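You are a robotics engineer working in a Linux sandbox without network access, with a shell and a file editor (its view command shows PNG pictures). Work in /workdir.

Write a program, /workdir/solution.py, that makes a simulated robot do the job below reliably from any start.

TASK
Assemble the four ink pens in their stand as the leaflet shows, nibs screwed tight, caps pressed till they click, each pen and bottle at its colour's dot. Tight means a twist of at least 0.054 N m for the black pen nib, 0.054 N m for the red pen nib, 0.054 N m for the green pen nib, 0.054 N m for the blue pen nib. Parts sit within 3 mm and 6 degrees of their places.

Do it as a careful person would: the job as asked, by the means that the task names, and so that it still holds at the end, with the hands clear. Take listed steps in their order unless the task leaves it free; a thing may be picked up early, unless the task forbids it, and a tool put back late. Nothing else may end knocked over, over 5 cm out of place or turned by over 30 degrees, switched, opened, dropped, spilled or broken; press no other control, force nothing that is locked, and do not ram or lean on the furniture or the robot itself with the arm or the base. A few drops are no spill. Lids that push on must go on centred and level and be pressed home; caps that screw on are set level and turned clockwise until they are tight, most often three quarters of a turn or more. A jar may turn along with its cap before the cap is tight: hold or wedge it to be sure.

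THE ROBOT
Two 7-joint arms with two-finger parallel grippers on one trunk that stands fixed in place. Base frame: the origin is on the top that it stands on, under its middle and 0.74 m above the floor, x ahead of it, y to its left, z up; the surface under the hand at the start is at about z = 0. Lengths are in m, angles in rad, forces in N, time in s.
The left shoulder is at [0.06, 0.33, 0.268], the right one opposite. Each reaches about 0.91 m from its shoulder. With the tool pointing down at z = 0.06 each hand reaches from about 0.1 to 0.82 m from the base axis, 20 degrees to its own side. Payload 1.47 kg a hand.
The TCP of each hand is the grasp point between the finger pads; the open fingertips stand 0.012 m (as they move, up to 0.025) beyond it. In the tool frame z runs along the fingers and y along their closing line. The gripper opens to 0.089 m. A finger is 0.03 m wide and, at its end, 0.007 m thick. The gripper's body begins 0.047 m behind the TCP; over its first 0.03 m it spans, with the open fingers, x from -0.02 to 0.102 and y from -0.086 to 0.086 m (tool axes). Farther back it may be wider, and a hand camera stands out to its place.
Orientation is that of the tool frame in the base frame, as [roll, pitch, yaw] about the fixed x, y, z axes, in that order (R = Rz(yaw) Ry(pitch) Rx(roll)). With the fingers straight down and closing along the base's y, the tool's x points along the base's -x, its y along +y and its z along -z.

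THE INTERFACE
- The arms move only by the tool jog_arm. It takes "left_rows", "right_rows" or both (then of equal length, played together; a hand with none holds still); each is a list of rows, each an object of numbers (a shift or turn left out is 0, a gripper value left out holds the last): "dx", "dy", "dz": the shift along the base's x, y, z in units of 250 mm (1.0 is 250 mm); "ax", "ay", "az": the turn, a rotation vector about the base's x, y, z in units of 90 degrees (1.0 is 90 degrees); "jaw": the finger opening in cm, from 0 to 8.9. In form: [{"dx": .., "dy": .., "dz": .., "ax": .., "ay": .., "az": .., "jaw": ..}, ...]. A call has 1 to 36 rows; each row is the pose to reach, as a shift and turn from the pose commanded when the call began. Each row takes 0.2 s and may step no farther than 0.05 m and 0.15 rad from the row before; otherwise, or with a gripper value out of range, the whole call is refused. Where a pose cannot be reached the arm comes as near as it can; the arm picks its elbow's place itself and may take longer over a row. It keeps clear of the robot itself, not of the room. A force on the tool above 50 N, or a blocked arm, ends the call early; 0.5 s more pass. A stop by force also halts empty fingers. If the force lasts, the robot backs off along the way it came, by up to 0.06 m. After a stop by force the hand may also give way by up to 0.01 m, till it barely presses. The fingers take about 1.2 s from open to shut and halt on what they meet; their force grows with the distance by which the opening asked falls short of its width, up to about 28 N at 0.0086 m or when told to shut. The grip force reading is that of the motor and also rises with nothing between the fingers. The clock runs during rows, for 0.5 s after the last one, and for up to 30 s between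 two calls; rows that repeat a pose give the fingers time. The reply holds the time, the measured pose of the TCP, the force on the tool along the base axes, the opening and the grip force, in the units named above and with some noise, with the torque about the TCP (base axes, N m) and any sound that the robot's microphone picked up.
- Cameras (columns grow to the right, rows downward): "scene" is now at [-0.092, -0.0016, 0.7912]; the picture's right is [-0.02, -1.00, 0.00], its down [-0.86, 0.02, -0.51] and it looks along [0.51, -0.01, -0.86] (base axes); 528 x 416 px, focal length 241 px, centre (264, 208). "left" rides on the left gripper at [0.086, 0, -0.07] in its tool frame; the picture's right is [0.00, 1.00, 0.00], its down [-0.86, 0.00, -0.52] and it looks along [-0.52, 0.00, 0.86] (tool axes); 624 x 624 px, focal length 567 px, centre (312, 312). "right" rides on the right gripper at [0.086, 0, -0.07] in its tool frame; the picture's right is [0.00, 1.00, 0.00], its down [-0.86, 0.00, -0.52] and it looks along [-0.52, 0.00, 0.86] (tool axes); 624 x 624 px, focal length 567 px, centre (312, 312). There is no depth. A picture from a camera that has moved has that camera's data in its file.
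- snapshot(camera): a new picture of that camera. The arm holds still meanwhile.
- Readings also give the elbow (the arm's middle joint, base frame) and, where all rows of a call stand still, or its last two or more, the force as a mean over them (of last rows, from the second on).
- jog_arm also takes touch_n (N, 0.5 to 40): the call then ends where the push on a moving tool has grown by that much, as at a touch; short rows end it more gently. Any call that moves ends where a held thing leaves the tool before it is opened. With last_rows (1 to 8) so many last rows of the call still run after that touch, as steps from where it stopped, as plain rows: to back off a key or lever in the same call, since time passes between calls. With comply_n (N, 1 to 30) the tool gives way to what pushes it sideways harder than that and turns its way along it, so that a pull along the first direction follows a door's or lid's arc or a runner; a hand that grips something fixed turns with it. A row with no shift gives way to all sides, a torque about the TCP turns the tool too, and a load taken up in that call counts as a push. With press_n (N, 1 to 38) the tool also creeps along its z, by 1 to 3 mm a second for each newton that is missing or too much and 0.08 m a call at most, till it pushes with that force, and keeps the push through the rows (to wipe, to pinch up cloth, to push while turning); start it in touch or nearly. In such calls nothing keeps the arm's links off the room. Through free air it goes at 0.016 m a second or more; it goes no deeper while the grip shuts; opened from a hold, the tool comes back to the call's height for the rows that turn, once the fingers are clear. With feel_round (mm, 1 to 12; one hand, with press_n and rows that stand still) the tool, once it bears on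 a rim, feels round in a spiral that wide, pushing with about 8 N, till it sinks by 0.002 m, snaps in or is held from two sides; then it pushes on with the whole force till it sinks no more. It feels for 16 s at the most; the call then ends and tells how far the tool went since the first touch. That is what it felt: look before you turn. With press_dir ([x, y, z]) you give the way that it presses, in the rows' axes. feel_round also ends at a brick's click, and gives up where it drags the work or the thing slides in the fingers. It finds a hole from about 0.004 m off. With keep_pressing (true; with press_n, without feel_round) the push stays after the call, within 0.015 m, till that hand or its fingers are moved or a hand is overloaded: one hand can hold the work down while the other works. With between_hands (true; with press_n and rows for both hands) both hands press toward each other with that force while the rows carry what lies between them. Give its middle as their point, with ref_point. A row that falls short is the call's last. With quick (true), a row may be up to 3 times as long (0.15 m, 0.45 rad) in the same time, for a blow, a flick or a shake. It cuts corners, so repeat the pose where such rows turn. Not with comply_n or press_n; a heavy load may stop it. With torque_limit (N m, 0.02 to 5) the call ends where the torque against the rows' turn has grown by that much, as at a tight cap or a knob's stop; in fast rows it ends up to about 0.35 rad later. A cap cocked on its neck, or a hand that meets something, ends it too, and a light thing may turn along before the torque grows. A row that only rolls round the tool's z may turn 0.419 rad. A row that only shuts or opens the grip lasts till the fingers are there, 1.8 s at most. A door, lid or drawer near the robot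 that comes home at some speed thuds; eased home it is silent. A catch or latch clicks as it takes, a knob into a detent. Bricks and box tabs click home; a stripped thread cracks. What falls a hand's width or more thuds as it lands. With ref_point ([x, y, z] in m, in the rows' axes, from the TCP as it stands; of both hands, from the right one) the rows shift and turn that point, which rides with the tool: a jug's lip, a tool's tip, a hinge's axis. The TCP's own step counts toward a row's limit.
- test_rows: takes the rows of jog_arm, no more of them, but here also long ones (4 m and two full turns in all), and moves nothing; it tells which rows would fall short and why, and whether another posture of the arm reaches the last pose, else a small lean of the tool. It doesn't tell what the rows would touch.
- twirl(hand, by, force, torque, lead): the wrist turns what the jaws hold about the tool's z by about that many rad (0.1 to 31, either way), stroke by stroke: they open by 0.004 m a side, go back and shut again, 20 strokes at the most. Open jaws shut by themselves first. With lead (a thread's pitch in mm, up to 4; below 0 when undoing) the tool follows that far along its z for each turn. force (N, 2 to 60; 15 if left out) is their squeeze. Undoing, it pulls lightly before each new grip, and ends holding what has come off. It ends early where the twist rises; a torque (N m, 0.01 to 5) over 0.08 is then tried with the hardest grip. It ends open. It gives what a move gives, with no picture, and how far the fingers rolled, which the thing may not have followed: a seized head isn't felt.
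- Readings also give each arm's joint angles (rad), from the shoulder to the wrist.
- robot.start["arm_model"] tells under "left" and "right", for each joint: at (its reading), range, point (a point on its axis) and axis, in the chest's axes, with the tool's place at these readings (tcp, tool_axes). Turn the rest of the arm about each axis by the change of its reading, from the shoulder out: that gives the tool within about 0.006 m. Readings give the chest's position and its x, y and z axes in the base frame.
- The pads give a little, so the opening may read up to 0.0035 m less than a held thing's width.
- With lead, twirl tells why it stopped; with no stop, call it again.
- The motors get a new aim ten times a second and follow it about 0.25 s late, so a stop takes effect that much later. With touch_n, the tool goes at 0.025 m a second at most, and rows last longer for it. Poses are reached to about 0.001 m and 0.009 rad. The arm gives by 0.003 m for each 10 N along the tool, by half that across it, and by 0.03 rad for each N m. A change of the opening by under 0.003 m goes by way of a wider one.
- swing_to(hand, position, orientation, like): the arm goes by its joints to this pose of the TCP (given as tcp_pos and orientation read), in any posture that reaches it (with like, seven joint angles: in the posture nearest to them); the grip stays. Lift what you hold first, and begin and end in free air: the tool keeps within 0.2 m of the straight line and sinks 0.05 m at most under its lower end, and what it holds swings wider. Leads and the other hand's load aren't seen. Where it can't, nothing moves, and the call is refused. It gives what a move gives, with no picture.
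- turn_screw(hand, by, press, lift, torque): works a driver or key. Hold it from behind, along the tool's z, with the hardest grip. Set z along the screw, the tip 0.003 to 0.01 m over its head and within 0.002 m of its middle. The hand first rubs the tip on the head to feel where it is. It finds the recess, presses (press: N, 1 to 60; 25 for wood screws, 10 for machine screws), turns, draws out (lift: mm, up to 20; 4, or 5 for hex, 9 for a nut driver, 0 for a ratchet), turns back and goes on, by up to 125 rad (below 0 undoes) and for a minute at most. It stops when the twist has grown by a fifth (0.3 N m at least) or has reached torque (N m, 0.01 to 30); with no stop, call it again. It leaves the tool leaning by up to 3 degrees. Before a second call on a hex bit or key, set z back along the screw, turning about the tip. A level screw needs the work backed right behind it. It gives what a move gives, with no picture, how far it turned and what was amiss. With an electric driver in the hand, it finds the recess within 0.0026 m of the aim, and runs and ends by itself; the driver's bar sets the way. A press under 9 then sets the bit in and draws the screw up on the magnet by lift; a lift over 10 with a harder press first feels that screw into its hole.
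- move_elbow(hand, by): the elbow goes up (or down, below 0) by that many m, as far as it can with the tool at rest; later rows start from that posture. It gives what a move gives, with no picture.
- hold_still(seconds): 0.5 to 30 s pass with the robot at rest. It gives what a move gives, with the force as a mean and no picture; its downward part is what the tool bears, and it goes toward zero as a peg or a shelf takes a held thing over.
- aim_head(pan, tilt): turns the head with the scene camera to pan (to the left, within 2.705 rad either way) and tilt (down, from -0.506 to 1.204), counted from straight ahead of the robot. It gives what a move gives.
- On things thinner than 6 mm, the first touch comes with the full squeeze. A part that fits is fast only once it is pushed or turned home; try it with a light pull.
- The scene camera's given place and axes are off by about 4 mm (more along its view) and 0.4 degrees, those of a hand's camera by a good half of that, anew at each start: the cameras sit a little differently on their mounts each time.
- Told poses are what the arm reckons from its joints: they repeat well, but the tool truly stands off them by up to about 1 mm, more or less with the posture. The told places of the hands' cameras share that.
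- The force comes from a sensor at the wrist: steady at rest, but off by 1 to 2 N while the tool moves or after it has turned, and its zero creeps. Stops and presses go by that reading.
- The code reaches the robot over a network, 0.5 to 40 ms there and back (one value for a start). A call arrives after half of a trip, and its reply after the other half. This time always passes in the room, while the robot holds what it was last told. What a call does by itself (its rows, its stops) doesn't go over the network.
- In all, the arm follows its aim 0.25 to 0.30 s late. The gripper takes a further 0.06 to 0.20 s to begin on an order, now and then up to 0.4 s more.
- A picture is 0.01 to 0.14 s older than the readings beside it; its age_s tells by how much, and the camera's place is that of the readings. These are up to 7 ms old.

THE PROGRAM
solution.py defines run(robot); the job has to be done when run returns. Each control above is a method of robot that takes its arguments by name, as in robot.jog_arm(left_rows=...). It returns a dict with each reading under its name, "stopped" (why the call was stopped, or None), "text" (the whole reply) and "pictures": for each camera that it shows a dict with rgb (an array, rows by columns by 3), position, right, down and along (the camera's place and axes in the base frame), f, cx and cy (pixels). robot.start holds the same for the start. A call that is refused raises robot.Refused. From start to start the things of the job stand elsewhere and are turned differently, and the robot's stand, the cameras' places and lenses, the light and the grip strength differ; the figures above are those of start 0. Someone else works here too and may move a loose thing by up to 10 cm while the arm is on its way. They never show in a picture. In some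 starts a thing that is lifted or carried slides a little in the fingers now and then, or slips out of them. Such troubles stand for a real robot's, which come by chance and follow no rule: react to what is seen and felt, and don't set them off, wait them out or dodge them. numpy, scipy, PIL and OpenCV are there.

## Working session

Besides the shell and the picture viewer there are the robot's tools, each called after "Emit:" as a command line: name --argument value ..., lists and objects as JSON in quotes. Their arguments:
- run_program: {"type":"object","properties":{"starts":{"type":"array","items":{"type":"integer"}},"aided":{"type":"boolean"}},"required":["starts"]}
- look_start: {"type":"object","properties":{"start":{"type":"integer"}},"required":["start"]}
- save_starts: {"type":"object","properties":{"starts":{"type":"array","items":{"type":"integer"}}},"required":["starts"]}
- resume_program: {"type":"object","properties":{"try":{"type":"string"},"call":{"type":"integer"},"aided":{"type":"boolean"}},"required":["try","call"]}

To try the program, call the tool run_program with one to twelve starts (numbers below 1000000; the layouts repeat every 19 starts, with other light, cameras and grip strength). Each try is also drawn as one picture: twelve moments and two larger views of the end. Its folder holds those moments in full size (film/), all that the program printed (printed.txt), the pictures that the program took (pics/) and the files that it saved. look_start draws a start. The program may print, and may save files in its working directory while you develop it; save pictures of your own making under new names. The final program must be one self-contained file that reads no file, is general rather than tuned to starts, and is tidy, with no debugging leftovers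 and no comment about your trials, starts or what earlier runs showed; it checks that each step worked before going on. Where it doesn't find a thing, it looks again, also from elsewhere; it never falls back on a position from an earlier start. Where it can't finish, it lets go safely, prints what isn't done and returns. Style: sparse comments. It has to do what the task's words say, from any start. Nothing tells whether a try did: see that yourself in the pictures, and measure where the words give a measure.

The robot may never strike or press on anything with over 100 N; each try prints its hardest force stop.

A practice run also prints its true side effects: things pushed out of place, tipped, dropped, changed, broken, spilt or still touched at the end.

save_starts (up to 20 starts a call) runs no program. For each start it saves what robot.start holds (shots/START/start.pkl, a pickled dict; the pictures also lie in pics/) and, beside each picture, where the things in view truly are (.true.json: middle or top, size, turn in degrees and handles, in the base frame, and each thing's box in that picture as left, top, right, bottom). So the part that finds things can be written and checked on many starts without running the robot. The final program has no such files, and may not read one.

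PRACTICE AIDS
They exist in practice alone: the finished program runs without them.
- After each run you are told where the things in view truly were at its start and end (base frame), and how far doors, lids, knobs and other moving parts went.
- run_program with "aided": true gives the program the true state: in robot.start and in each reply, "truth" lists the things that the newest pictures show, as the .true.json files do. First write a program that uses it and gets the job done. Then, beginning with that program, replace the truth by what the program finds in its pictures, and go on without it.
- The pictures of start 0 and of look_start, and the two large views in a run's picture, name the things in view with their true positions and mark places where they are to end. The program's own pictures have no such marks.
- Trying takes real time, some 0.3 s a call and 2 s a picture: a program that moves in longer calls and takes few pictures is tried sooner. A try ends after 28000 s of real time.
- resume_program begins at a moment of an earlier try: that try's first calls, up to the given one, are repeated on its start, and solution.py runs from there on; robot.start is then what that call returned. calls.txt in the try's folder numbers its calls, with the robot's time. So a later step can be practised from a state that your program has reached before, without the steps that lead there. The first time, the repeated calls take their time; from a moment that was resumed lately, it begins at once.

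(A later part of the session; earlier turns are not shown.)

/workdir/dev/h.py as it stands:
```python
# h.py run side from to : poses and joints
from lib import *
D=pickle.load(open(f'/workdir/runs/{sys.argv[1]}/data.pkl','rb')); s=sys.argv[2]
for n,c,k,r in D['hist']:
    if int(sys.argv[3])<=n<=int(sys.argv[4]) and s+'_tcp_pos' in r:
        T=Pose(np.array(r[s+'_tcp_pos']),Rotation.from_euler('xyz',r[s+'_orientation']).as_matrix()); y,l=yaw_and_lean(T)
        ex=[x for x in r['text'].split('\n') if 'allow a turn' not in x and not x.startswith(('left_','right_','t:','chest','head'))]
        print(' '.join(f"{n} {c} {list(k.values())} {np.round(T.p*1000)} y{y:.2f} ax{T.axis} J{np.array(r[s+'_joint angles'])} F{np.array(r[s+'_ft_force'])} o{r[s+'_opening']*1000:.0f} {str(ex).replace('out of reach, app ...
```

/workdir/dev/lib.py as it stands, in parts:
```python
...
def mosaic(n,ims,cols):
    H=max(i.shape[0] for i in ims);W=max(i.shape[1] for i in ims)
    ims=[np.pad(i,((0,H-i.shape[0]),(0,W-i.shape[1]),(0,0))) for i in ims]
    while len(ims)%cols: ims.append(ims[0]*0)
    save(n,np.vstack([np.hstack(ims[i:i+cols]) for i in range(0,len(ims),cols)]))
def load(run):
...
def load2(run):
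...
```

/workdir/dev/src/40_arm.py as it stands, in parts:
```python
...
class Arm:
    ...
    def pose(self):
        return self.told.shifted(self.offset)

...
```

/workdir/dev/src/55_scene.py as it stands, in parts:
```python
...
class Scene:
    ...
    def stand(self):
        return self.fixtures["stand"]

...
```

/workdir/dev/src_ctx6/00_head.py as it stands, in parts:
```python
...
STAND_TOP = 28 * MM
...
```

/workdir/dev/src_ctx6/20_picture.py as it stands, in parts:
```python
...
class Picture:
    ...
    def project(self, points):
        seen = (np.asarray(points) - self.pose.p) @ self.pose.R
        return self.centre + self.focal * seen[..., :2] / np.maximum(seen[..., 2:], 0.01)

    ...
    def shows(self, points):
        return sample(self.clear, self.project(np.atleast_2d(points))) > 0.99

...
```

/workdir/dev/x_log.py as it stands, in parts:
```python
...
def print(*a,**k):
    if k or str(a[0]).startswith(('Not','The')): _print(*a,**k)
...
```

View /workdir/runs/025_start17/film.png

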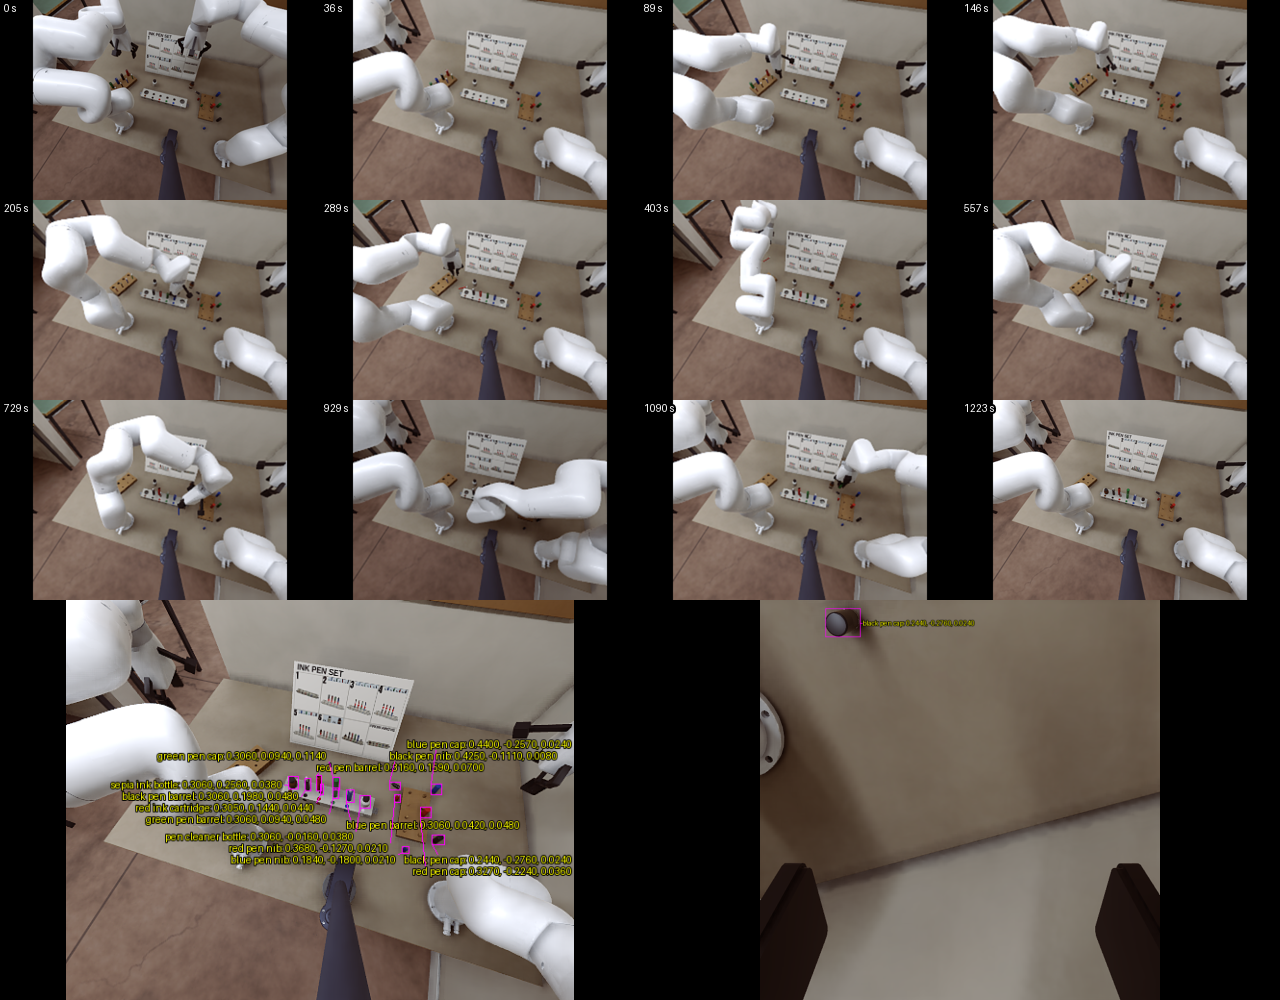

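```bash
cd /workdir/dev; cat > t41.py <<'E'
from lib import *
ims=[]
for run,sel in (('025_start17',0),('025_start0',0),('021_start6',0)):
    D,E,get=load2(run); best=[]
    n0=[n for n in E if E[n]['scene'] and E[n]['scene']['parts']][0]; S=get(n0).scene
    # top-down mosaic of the table plane
    xs,ys=np.meshgrid(np.arange(.55,-.55,-.003),np.arange(.9,-.9,-.003),indexing='ij'); P=S.stand(np.stack([xs,ys,0*xs-STAND_TOP],-1).reshape(-1,3))
    st=pickle.load(open('/workdir/shots/%s/start.pkl'%run.split('start')[1],'rb'))['pictures']['scene']
    R=np.array([st['right'],st['down'],st['along']]).T; q=(P-st['position'])@R; px=(q[:,:2]/q[:,2:]*st['f']+[st['cx']-.5,st['cy']-.5]).reshape(*xs.shape,2).astype(np.float32)
    im=cv2.remap(np.asarray(st['rgb'],np.uint8),px[...,0],px[...,1],1)
    for n in [n for n in E if n<48]:
        p=get(n); m=(p.shows(P)&((P-p.pose.p)@p.pose.axis>0.02)).reshape(xs.shape)&((ys<-.6)|(xs>.33)); px=p.project(P).reshape(*xs.shape,2).astype(np.float32)
        im[m]=cv2.remap(p.image.astype(np.uint8),px[...,0],px[...,1],1)[m]
    for y in (-.65,-.7,-.75,-.8): im[::8,int((.9-y)/.003)]=(255,255,0)
    for x in (.35,.4,.45,.5): im[int((.55-x)/.003),::8]=(255,255,0)
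    ims.append(im)
mosaic('a',ims,2)
E
python3 t41.py
```

```text
Traceback (most recent call last):
  File "/workdir/dev/t41.py", line 12, in <module>
    p=get(n); m=(p.shows(P)&((P-p.pose.p)@p.pose.axis>0.02)).reshape(xs.shape)&((ys<-.6)|(xs>.33)); px=p.project(P).reshape(*xs.shape,2).astype(np.float32)
                 ~~~~~~~^^^
  File "/workdir/dev/src/20_picture.py", line 74, in shows
    return sample(self.clear, self.project(np.atleast_2d(points))) > 0.99
           ~~~~~~^^^^^^^^^^^^^^^^^^^^^^^^^^^^^^^^^^^^^^^^^^^^^^^^^
  File "/workdir/dev/src/20_picture.py", line 14, in sample
    values = cv2.remap(image, flat, None, cv2.INTER_LINEAR, borderMode=cv2.BORDER_CONSTANT,
cv2.error: OpenCV(4.12.0) /io/opencv/modules/imgproc/src/imgwarp.cpp:1713: error: (-215:Assertion failed) dst.cols < SHRT_MAX && dst.rows < SHRT_MAX && src.cols < SHRT_MAX && src.rows < SHRT_MAX in function 'remap'
```

View /workdir/pics/a.png

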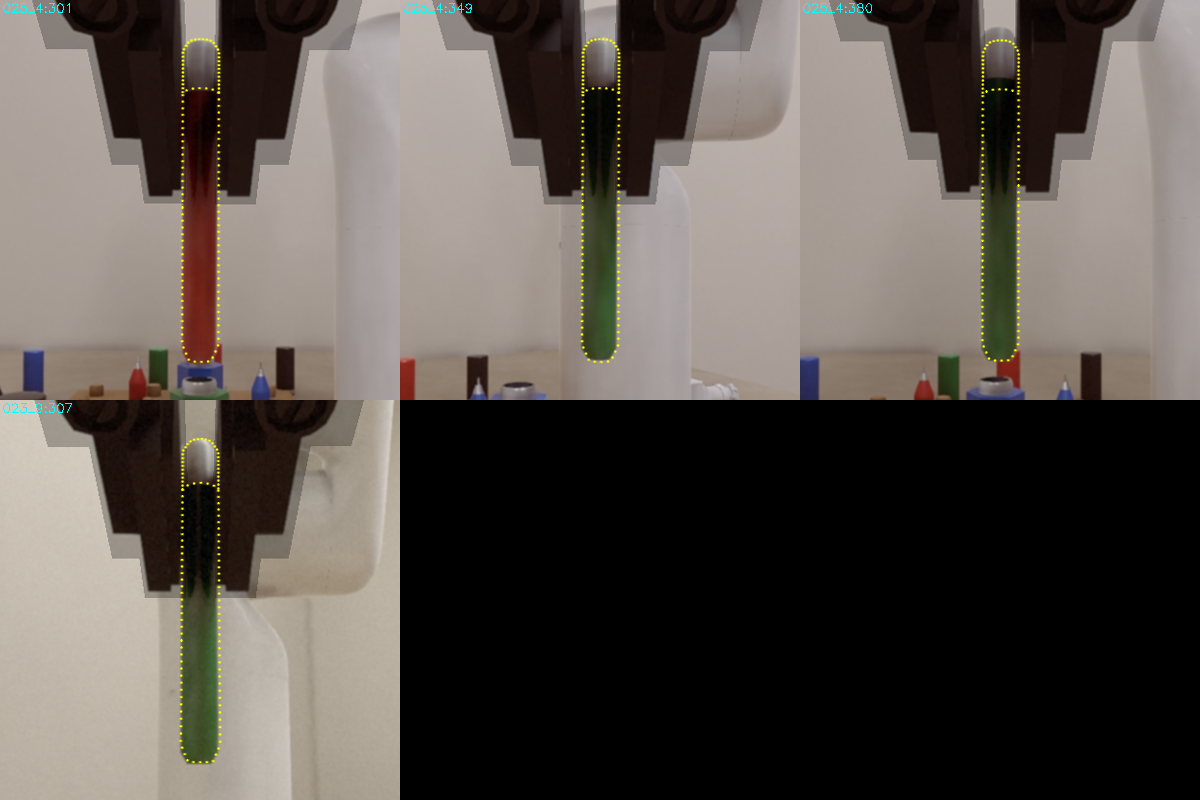

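```bash
cd /workdir/dev && sed -n 8,18p src/20_picture.py; sed -i 's/m=(p.shows(P)&((P-p.pose.p)@p.pose.axis>0.02)).reshape(xs.shape)/m=p.shows(P.reshape(*xs.shape,3))\&((P-p.pose.p)@p.pose.axis>0.02).reshape(xs.shape)/' t41.py && python3 t41.py; cat /tmp/bash_jobs.1000/0bfc6bd8d2a4/std*
```

```text
    cv2.fillConvexPoly(canvas, np.round(np.clip(pixels, -9000, 9000) * 16).astype(np.int32), value, shift=4)


def sample(image, pixels, outside=0.0):
    pixels = np.asarray(pixels, np.float32)
    flat = pixels.reshape(-1, pixels.shape[-2], 2)
    values = cv2.remap(image, flat, None, cv2.INTER_LINEAR, borderMode=cv2.BORDER_CONSTANT,
                       borderValue=(outside,) * 3)
    return values.reshape(pixels.shape[:-1] + image.shape[2:])
```

View /workdir/pics/a.png

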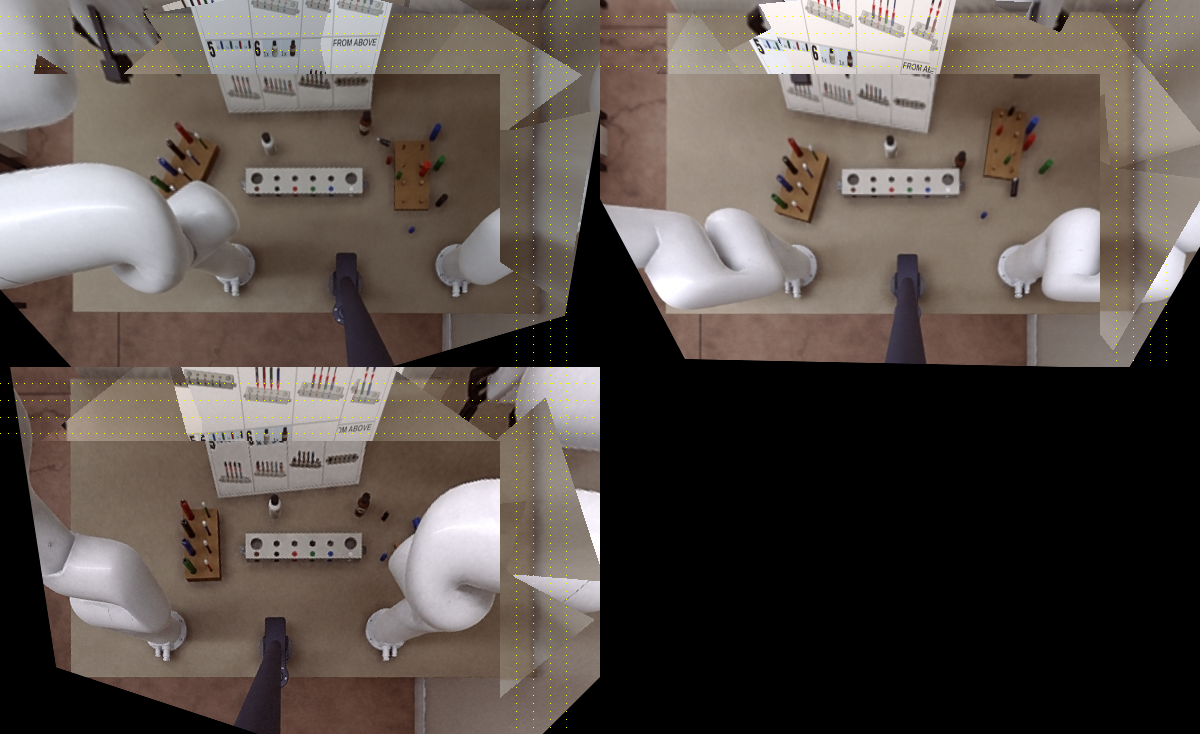

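```bash
cd /workdir/dev && grep -E "^ +(7[0-9][0-9]) " ../runs/025_start10/log.txt | grep -E "BARRED|TROUBLE|!|POSTURE|plans|set down|FETCH|shut" | tr -s ' ' | cut -c1-150 | head -32; echo; grep -E "^ +(2[0-9][0-9]|3[0-5][0-9]) " ../runs/025_start10/log.txt | grep -E "BARRED|TROUBLE|!|POSTURE|plans|set down|FETCH|shut|in hand" | tr -s ' ' | cut -c1-150 | head -50
```

```text
 701 1063.1 shut 33.600 [ 0.07 -0.03 49.9 ] [0.1 0.6 0.8]
 703 1066.4 ! jog_arm ['heard: thud'] None
 703 1066.4 TROUBLE (bottle sepia) the right arm was stopped: forced
 718 1085.5 FETCH sepia-bottle@[ 330.5 -311.5 16.7] t90 true [-0.53 0.54 0.25] 90 -96.000 -168.745
 718 1085.5 plans side_pinches (0.416 right -2.945 0.000) 0.044
 725 1097.3 shut 33.600 [22.04 -0.28 15.01] [0.2 0.4 0.6]
 726 1098.7 plans seating_grasps (1.507 right 1.765 0.524) (1.546 right 1.765 0.698) 0.044
 731 1113.9 set down sepia-bottle@[ 520.2 -530.1 18.2] t90
 733 1116.4 TROUBLE (bottle sepia) it does not go in as it was held
 748 1132.9 FETCH sepia-bottle@[ 521.5 -529.3 16.8] t90 true [-0.45 0.28 0.18] 90 10.000 -78.549
 748 1132.9 plans seating_grasps (1.804 right 1.771 0.524) (2.194 right 1.771 0.698) 0.044
 755 1144.0 shut 33.600 [-27.19 -0.3 36.51] [-0.1 0.1 0.4]
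 764 1159.7 BARRED the right arm fell short [291. 64.53 85.75] [ 0.75 -0.43 -0.5 ]
 765 1161.8 BARRED the right arm fell short [297.64 71.18 85.75] [ 0.43 -0.75 -0.5 ]
 765 1161.8 BARRED the right arm has no clear way [319.56 68.32 85.75] [-0.61 -0.61 -0.5 ]
 766 1164.2 BARRED the right arm fell short [289.19 60.15 85.75] [ 0.84 -0.22 -0.5 ]
 767 1165.9 BARRED the right arm fell short [293.88 68.3 85.75] [ 0.61 -0.61 -0.5 ]
 768 1168.1 BARRED the right arm fell short [302.02 73. 85.75] [ 0.23 -0.84 -0.5 ]
 768 1168.1 plans seating_grasps (1.061 left -2.662 0.000) (1.548 left 0.741 0.000) 0.044
 769 1171.8 BARRED the right arm fell short [507.91 142.96 149.68] [ 0.58 -0.62 -0.53]
 769 1171.8 plans seating_grasps (1.235 left 1.740 0.000) (1.558 left 1.217 0.000) 0.044
 770 1173.9 BARRED the right arm fell short [478.83 143.36 150.51] [ 0.53 -0.64 -0.56]
 770 1173.9 plans seating_grasps (1.920 left 1.176 0.000) (2.015 left 2.224 0.250) 0.044
 771 1177.4 BARRED the right arm fell short [533.05 132.29 151.34] [ 0.81 -0.11 -0.58]
 771 1177.4 plans seating_grasps (1.744 left -2.623 0.000) (2.067 left 2.613 0.000) 0.044
 772 1180.3 BARRED the right arm fell short [564.57 138.72 149.73] [ 0.74 -0.42 -0.53]
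 772 1180.3 plans seating_grasps (1.626 left 3.096 0.000) (2.300 left -1.617 0.000) 0.044
 773 1183.2 BARRED the right arm fell short [535.2 139.27 150.38] [ 0.71 -0.44 -0.55]
 773 1183.2 plans seating_grasps (0.943 left -2.969 0.000) (1.215 left -2.707 0.000) 0.044
 774 1185.5 BARRED the right arm fell short [505.89 139.81 151.13] [ 0.67 -0.47 -0.58]
 774 1185.5 plans seating_grasps (1.728 left 0.911 0.000) (1.871 left 2.743 0.000) 0.044
 775 1188.5 BARRED the right arm fell short [566.7 140.4 151.87] [ 0.63 -0.49 -0.6 ]

 214 315.5 FETCH blue-barrel@[235.8 277.6 34.7] t90 true [0.18 0.44 0.33] 90 -102.000 168.144
 214 315.5 plans side_pinches (1.664 left 2.935 0.350) (1.919 left 2.935 0.350) 0.027
 221 326.2 shut 19.600 [53.69 -0.11 7.83] [-0.2 -0.1 0.8]
 222 327.5 plans seating_grasps (3.800 right 0.580 0.349) 0.027
 230 343.7 set down blue-barrel@[130.1 39.8 13.4] t90
 232 346.2 TROUBLE (barrel blue) it does not go in as it was held
 246 364.0 FETCH blue-barrel@[132. 36.7 8.9] t90 true [-1. 0.35 0.08] 90 -57.000 -147.220
 246 364.0 plans seating_grasps (4.239 right 0.572 0.349) 0.027
 251 375.6 BARRED the right arm cannot get down there [101.51 17.02 133.27] [ 0.29 0.19 -0.94]
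 251 375.6 FETCH blue-barrel@[132. 36.7 8.9] t90 true [-1. 0.35 0.08] 90 -57.000 -147.220
 251 375.6 plans side_pinches (0.202 left 0.572 0.000) 0.027
 262 393.9 shut 19.600 [-41.15 -0.18 17.29] [ 0. -0.2 0.2]
 263 395.2 plans seating_grasps (1.333 left 1.354 0.524) (1.388 left 1.354 0.698) 0.027
 267 405.2 set down blue-barrel@[130.4 9.9 11.2] t90
 269 407.7 TROUBLE (barrel blue) it does not go in as it was held
 283 425.2 FETCH blue-barrel@[130.6 10.4 8.5] t90 true [-0.62 0.62 0.48] 90 -13.000 -103.365
 283 425.2 plans seating_grasps (1.492 left 1.338 0.698) (1.841 left 1.338 0.698) 0.027
 283 425.2 BARRED the left arm has no clear way [122.7 -22.95 133.76] [ 0.15 0.63 -0.77]
 283 425.2 FETCH blue-barrel@[130.6 10.4 8.5] t90 true [-0.62 0.62 0.48] 90 -13.000 -103.365
 283 425.2 plans seating_grasps (2.110 left 1.338 0.698) (2.656 left -1.804 0.698) 0.027
 286 434.0 BARRED the left arm fell short [124.55 -15.16 133.76] [ 0.15 0.63 -0.77]
 286 434.0 FETCH blue-barrel@[130.6 10.4 8.5] t90 true [-0.62 0.62 0.48] 90 -13.000 -103.365
 286 434.0 plans seating_grasps (2.054 left 1.338 0.524) (2.726 left 1.338 0.524) 0.027
 294 446.7 shut 19.600 [-46.84 0.06 52.59] [0.3 0. 0.3]
 295 448.1 TROUBLE (barrel blue) it slipped out of the fingers
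 296 448.8 ! jog_arm [] stopped in row 1 (left hand): the held thing left the tool; the commanded pose is now the measured one
 314 474.2 FETCH blue-barrel@[108.6 17.2 8.8] t90 true [-0.58 0.79 0.21] 90 161.000 -109.080
 314 474.2 plans seating_grasps (2.434 left 1.238 0.698) (2.925 left 1.238 0.524) 0.027
 314 474.2 BARRED the left arm has no clear way [ 99.89 -7.9 133.76] [ 0.21 0.61 -0.77]
 314 474.2 FETCH blue-barrel@[108.6 17.2 8.8] t90 true [-0.58 0.79 0.21] 90 161.000 -109.080
 314 474.2 plans seating_grasps (2.099 left -1.904 0.698) (2.500 left 1.238 0.524) 0.027
 314 474.2 BARRED the left arm has no clear way [ 99.89 -7.9 133.76] [ 0.21 0.61 -0.77]
 314 474.2 FETCH blue-barrel@[108.6 17.2 8.8] t90 true [-0.58 0.79 0.21] 90 161.000 -109.080
 314 474.2 plans seating_grasps (2.510 left 1.238 0.698) (2.681 left 1.238 0.524) 0.027
 314 474.2 BARRED the left arm has no clear way [ 97.27 -15.47 133.76] [ 0.21 0.61 -0.77]
 314 474.2 FETCH blue-barrel@[108.6 17.2 8.8] t90 true [-0.58 0.79 0.21] 90 161.000 -109.080
 314 474.2 plans seating_grasps (3.166 left 1.238 0.524) (3.185 left 1.238 0.524) 0.027
 317 480.9 BARRED the left arm cannot get down there [ 97.63 -14.43 133.95] [ 0.16 0.47 -0.87]
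 317 480.9 FETCH blue-barrel@[108.6 17.2 8.8] t90 true [-0.58 0.79 0.21] 90 161.000 -109.080
 317 480.9 plans seating_grasps (3.183 left 1.238 0.524) (3.322 left -1.904 0.698) 0.027
 319 482.1 BARRED the left arm cannot get down there [100.25 -6.86 133.95] [ 0.16 0.47 -0.87]
 319 482.1 FETCH blue-barrel@[108.6 17.2 8.8] t90 true [-0.58 0.79 0.21] 90 161.000 -109.080
 319 482.1 plans seating_grasps (2.915 left -1.904 0.698) (3.465 left -1.904 0.524) 0.027
 319 482.1 BARRED the left arm has no clear way [ 97.27 -15.47 133.76] [ 0.21 0.61 -0.77]
 319 482.1 FETCH blue-barrel@[108.6 17.2 8.8] t90 true [-0.58 0.79 0.21] 90 161.000 -109.080
 319 482.1 plans seating_grasps (2.896 left -1.904 0.524) (3.623 left -1.904 0.524) 0.027
 321 487.2 BARRED the left arm cannot get down there [100.25 -6.86 133.95] [ 0.16 0.47 -0.87]
 321 487.2 FETCH blue-barrel@[108.6 17.2 8.8] t90 true [-0.58 0.79 0.21] 90 161.000 -109.080
 321 487.2 plans seating_grasps (3.913 left -1.904 0.873) (3.941 left -1.904 0.873) 0.027
 321 487.2 BARRED the left arm has no clear way [ 99.12 -10.13 132.69] [ 0.25 0.72 -0.64]
```

```bash
cd /workdir/dev && sed -i 's/{list(k.values())}/{np.array(k["like"]) if "like" in k else list(k.values())}/; s/f"{n} {c} {np.array(k\["like"\]) if "like" in k/f"{n} {c} {np.array(k['"'"'like'"'"']) if '"'"'like'"'"' in k/' h.py && python3 h.py 025_start10 right 756 770 | cut -c1-260; python3 h.py 025_start10 right 250 251 | cut -c1-300; python3 h.py 025_start10 left 284 286 | cut -c1-300;  python3 h.py 025_start10 left 317 317 | cut -c1-300
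```

```text
756 jog_arm [] [ 523. -539. 64.] y1.78 ax[-0.1 0.49 -0.86] J[-0.68 0.62 0.12 1.68 0.32 1.25 0.64] F[ 0.2 -0.3 -0.5] o34 []
757 jog_arm [] [ 522. -539. 239.] y1.77 ax[-0.1 0.49 -0.87] J[-0.68 0.42 0.1 1.47 0.32 1.63 0.75] F[ 0.2 0. -0.1] o33 []
758 jog_arm [] [ 516. -302. 199.] y2.00 ax[-0.43 -0.12 -0.89] J[-0.14 0.38 0.29 1.63 -0.16 1.62 1.33] F[ 2.5 -0.9 -0.8] o33 []
759 swing_to [ 0.1 0.36 0.01 1.63 -0.08 1.61 1.27] [ 515. -301. 199.] y2.00 ax[-0.43 -0.12 -0.89] J[ 0.1 0.36 0. 1.63 -0.07 1.61 1.26] F[ 2.5 -0.6 -0.9] o33 []
760 jog_arm [] [ 442. -110. 202.] y2.27 ax[ 0.02 -0.66 -0.75] J[ 0.62 0.3 0.2 1.8 -0.54 1.61 1.84] F[ 3.9 -0.4 0.2] o33 []
761 swing_to [ 0.87 0.3 -0.08 1.8 -0.48 1.58 1.78] [ 441. -109. 202.] y2.27 ax[ 0.02 -0.66 -0.75] J[ 0.85 0.3 -0.07 1.8 -0.48 1.58 1.79] F[3.8 0.2 0.5] o33 []
762 jog_arm [] [290. 64. 234.] y2.62 ax[ 0.75 -0.43 -0.5 ] J[ 1.3 0.24 0.2 1.96 -0.94 1.6 2.34] F[3.5 1.8 1.8] o33 []
763 swing_to [ 1.64 0.24 -0.17 1.97 -0.88 1.55 2.3 ] [290. 64. 235.] y2.62 ax[ 0.75 -0.43 -0.5 ] J[ 1.57 0.23 -0.1 1.97 -0.89 1.56 2.31] F[3.1 2.1 1.5] o33 []
764 jog_arm [] [290. 65. 226.] y2.62 ax[ 0.75 -0.43 -0.5 ] J[ 1.57 0.25 -0.1 1.97 -0.89 1.54 2.32] F[3.4 1.6 1.6] o33 ['right hand : row 1 (row 1: the arm would meet the other arm; short by 0.022 m and 0.0 rad)']
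765 jog_arm [] [290. 64. 391.] y2.62 ax[ 0.75 -0.43 -0.5 ] J[ 1.57 0.11 -0.06 1.72 -0.92 1.82 2.03] F[3.4 1.7 2.2] o33 []
766 jog_arm [] [288. 60. 301.] y2.88 ax[ 0.84 -0.23 -0.5 ] J[ 1.54 -0.03 -0.04 2.12 -1.02 1.48 2.12] F[2.8 2.2 2.2] o33 []
767 jog_arm [] [289. 60. 405.] y2.88 ax[ 0.84 -0.22 -0.5 ] J[ 1.52 -0.1 0. 1.94 -1.01 1.62 1.91] F[3.1 2.4 2. ] o33 []
768 jog_arm [] [314. 64. 363.] y2.30 ax[ 0.58 -0.62 -0.53] J[ 1.55 0.33 -0.18 1.48 -0.77 1.94 2.14] F[4. 1.4 1.7] o33 []
769 jog_arm [] [447. 124. 323.] y2.26 ax[ 0.53 -0.64 -0.56] J[ 1.32 0.79 -0.25 0.89 -0.73 1.87 1.91] F[4. 1.3 1.5] o33 ['right hand : row 9 (row 9: the arm would meet the other arm; short by 0.019 m and 0.0 rad)']
770 jog_arm [] [416. 124. 323.] y2.23 ax[ 0.49 -0.65 -0.58] J[ 1.35 0.78 -0.24 0.89 -0.69 1.94 1.95] F[3.6 1.5 1.8] o33 []
250 swing_to [ 1.47 -0.37 0.1 2.77 -0.46 0.6 -1.78] [100. 17. 133.] y0.57 ax[ 0.29 0.18 -0.94] J[ 1.45 -0.37 0.13 2.77 -0.45 0.6 -1.78] F[ 1.2 -1.4 -0.4] o26 []
284 jog_arm [] [178. -4. 415.] y2.87 ax[-0.05 0.02 -1. ] J[ 1.17 -0.34 0.02 1.84 0.05 1.68 0.92] F[-0.8 0.7 -0.2] o27 []
285 swing_to [ 1.54 0.19 0. 1.3 -0.23 2.33 -0.37] [124. -15. 419.] y1.34 ax[ 0.15 0.62 -0.77] J[ 1.48 0.18 0.07 1.3 -0.24 2.33 -0.35] F[-0.5 0.9 -0.8] o27 []
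286 jog_arm [] [124. -15. 226.] y1.34 ax[ 0.15 0.63 -0.76] J[ 1.43 0.17 0.1 1.87 -0.2 1.78 -0.24] F[-0.5 0.9 -0.5] o27 ['left hand : row 7 (row 7: the arm would meet the other arm; short by 0.007 m and 0.0 rad)']
```

```bash
cd /workdir/dev && cat > t42.py <<'E'
import pickle,numpy as np,itertools
np.set_printoptions(precision=1,suppress=True,linewidth=200)
def pick(H,da,dp,ds=0.03):
    r=H[:,3]-da*(H[:,0]!=0)-dp*(H[:,1]!=0)-ds*(H[:,2]!=0); i=r.argmax(); return H[i],r[i]
for f in ('h0','h1'):
    C=pickle.load(open('/tmp/%s.pkl'%f,'rb')); print(f,len(C))
    if f=='h0':
      for n,k,lean,b,tt,H in C:
        if abs(b[0])>2.5 or tt>3: h,_=pick(H,.08,.14); print('  ',n,k,'%.1f'%lean,b,tt,'plain %.2f best %.2f'%(H[:6,3].max(),h[3]),h[:2],h[4:])
    for da,dp in ((.08,.14),(.14,.2),(.2,.25),(.25,.3),(.3,.3),(1,1)):
        o=[]
        for lv in (0,1):
            E=np.array([[*pick(H,da,dp)[0][4:],pick(H,da,dp)[1]] for n,k,lean,b,tt,H in C if (lean>.8)==lv]); ok=E[:,4]>.6
            o.append('n%d rej%d >2:%d >3:%d tilt:%d p90 %.2f'%(len(E),(~ok).sum(),(abs(E[ok,0])>2).sum(),(abs(E[ok,0])>3).sum(),(abs(E[ok,3])>3).sum(),np.percentile(abs(E[ok,0]),90)))
        print(' ',da,dp,' | '.join(o))
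E
python3 t42.py
```

```text
h0 649
   015_0:58 ('barrel', 'black') 0.0 [ 2.9 -0.  -0.8] 0 plain 0.89 best 0.89 [0. 0.] [ 2.1 -0.1 -0.7  0.3]
   015_10:56 ('barrel', 'black') 0.0 [-2.7  0.3 -0.4] 0 plain 0.75 best 0.88 [-4.  0.] [-0.5  0.4 -1.1  0.1]
   015_10:95 ('barrel', 'blue') 0.3 [-4.2  0.3  0.6] 1 plain 0.79 best 0.93 [-8.  0.] [-1.3  0.4 -0.  -0. ]
   015_10:121 ('cartridge', 'red') 0.3 [-2.6  0.5 -0.4] 0 plain 0.95 best 0.95 [0. 0.] [-1.4  0.7 -0.1  0.9]
   015_10:547 ('cap', 'black') 1.4 [ 0.9  0.6 -0.8] 13 plain 0.45 best 0.72 [0.  0.8] [14.3  1.1  1.7 29. ]
   015_10:595 ('cap', 'black') 1.0 [ -93.7   -6.6 -158.6] 90 plain 0.43 best 0.41 [0. 0.] [ -93.9   -6.6 -158.8  -89.8]
   015_4:306 ('cap', 'red') 0.5 [-2.6  0.2  0.2] 0 plain 0.86 best 0.86 [0. 0.] [-2.   0.1  0.3  0.4]
   021_5:99 ('barrel', 'green') 0.3 [-3.1 -0.1  0.3] 1 plain 0.79 best 0.79 [0. 0.] [-2.   0.2  0.7 -0.8]
   023_1:575 ('cap', 'green') 1.0 [-3.7  0.1 -0.5] 2 plain 0.71 best 0.71 [0. 0.] [-3.5 -0.3 -1.6 -1.8]
   023_10:651 ('nib', 'blue') 1.2 [  0.1   1.6 -21. ] 177 plain 0.53 best 0.53 [0. 0.] [   1.4    0.9  -17.7 -176. ]
   023_12:724 ('bottle', 'sepia') 0.0 [ -8.6  -0.8 -24.2] 19 plain 0.32 best 0.60 [ 0.  -0.3] [ -8.   -1.2 -29.3  -0.1]
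   023_14:385 ('cartridge', 'black') 1.2 [-21.7   1.6   9. ] 38 plain 0.42 best 0.42 [0. 0.] [-23.7   0.9  22.  -37.1]
   025_17:362 ('cartridge', 'red') 0.0 [-11.  -12.6 -77.9] 0 plain 0.70 best 0.67 [0. 0.] [-10.3 -12.5 -75.9   0.1]
  0.08 0.14 n521 rej3 >2:8 >3:3 tilt:5 p90 1.22 | n128 rej4 >2:10 >3:7 tilt:0 p90 1.79
  0.14 0.2 n521 rej3 >2:8 >3:4 tilt:0 p90 1.22 | n128 rej4 >2:7 >3:5 tilt:0 p90 1.63
  0.2 0.25 n521 rej3 >2:6 >3:2 tilt:0 p90 1.21 | n128 rej4 >2:4 >3:2 tilt:0 p90 1.54
  0.25 0.3 n521 rej3 >2:6 >3:2 tilt:0 p90 1.21 | n128 rej4 >2:4 >3:2 tilt:0 p90 1.54
  0.3 0.3 n521 rej3 >2:6 >3:2 tilt:0 p90 1.21 | n128 rej4 >2:3 >3:1 tilt:0 p90 1.49
  1 1 n521 rej3 >2:6 >3:2 tilt:0 p90 1.21 | n128 rej4 >2:3 >3:1 tilt:0 p90 1.49
h1 649
  0.08 0.14 n521 rej3 >2:11 >3:2 tilt:6 p90 1.23 | n128 rej4 >2:4 >3:2 tilt:0 p90 1.54
  0.14 0.2 n521 rej3 >2:10 >3:2 tilt:0 p90 1.23 | n128 rej4 >2:3 >3:1 tilt:0 p90 1.49
  0.2 0.25 n521 rej3 >2:10 >3:2 tilt:0 p90 1.22 | n128 rej4 >2:3 >3:1 tilt:0 p90 1.49
  0.25 0.3 n521 rej3 >2:10 >3:2 tilt:0 p90 1.22 | n128 rej4 >2:3 >3:1 tilt:0 p90 1.49
  0.3 0.3 n521 rej3 >2:10 >3:2 tilt:0 p90 1.22 | n128 rej4 >2:3 >3:1 tilt:0 p90 1.49
  1 1 n521 rej3 >2:10 >3:2 tilt:0 p90 1.22 | n128 rej4 >2:3 >3:1 tilt:0 p90 1.49
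```

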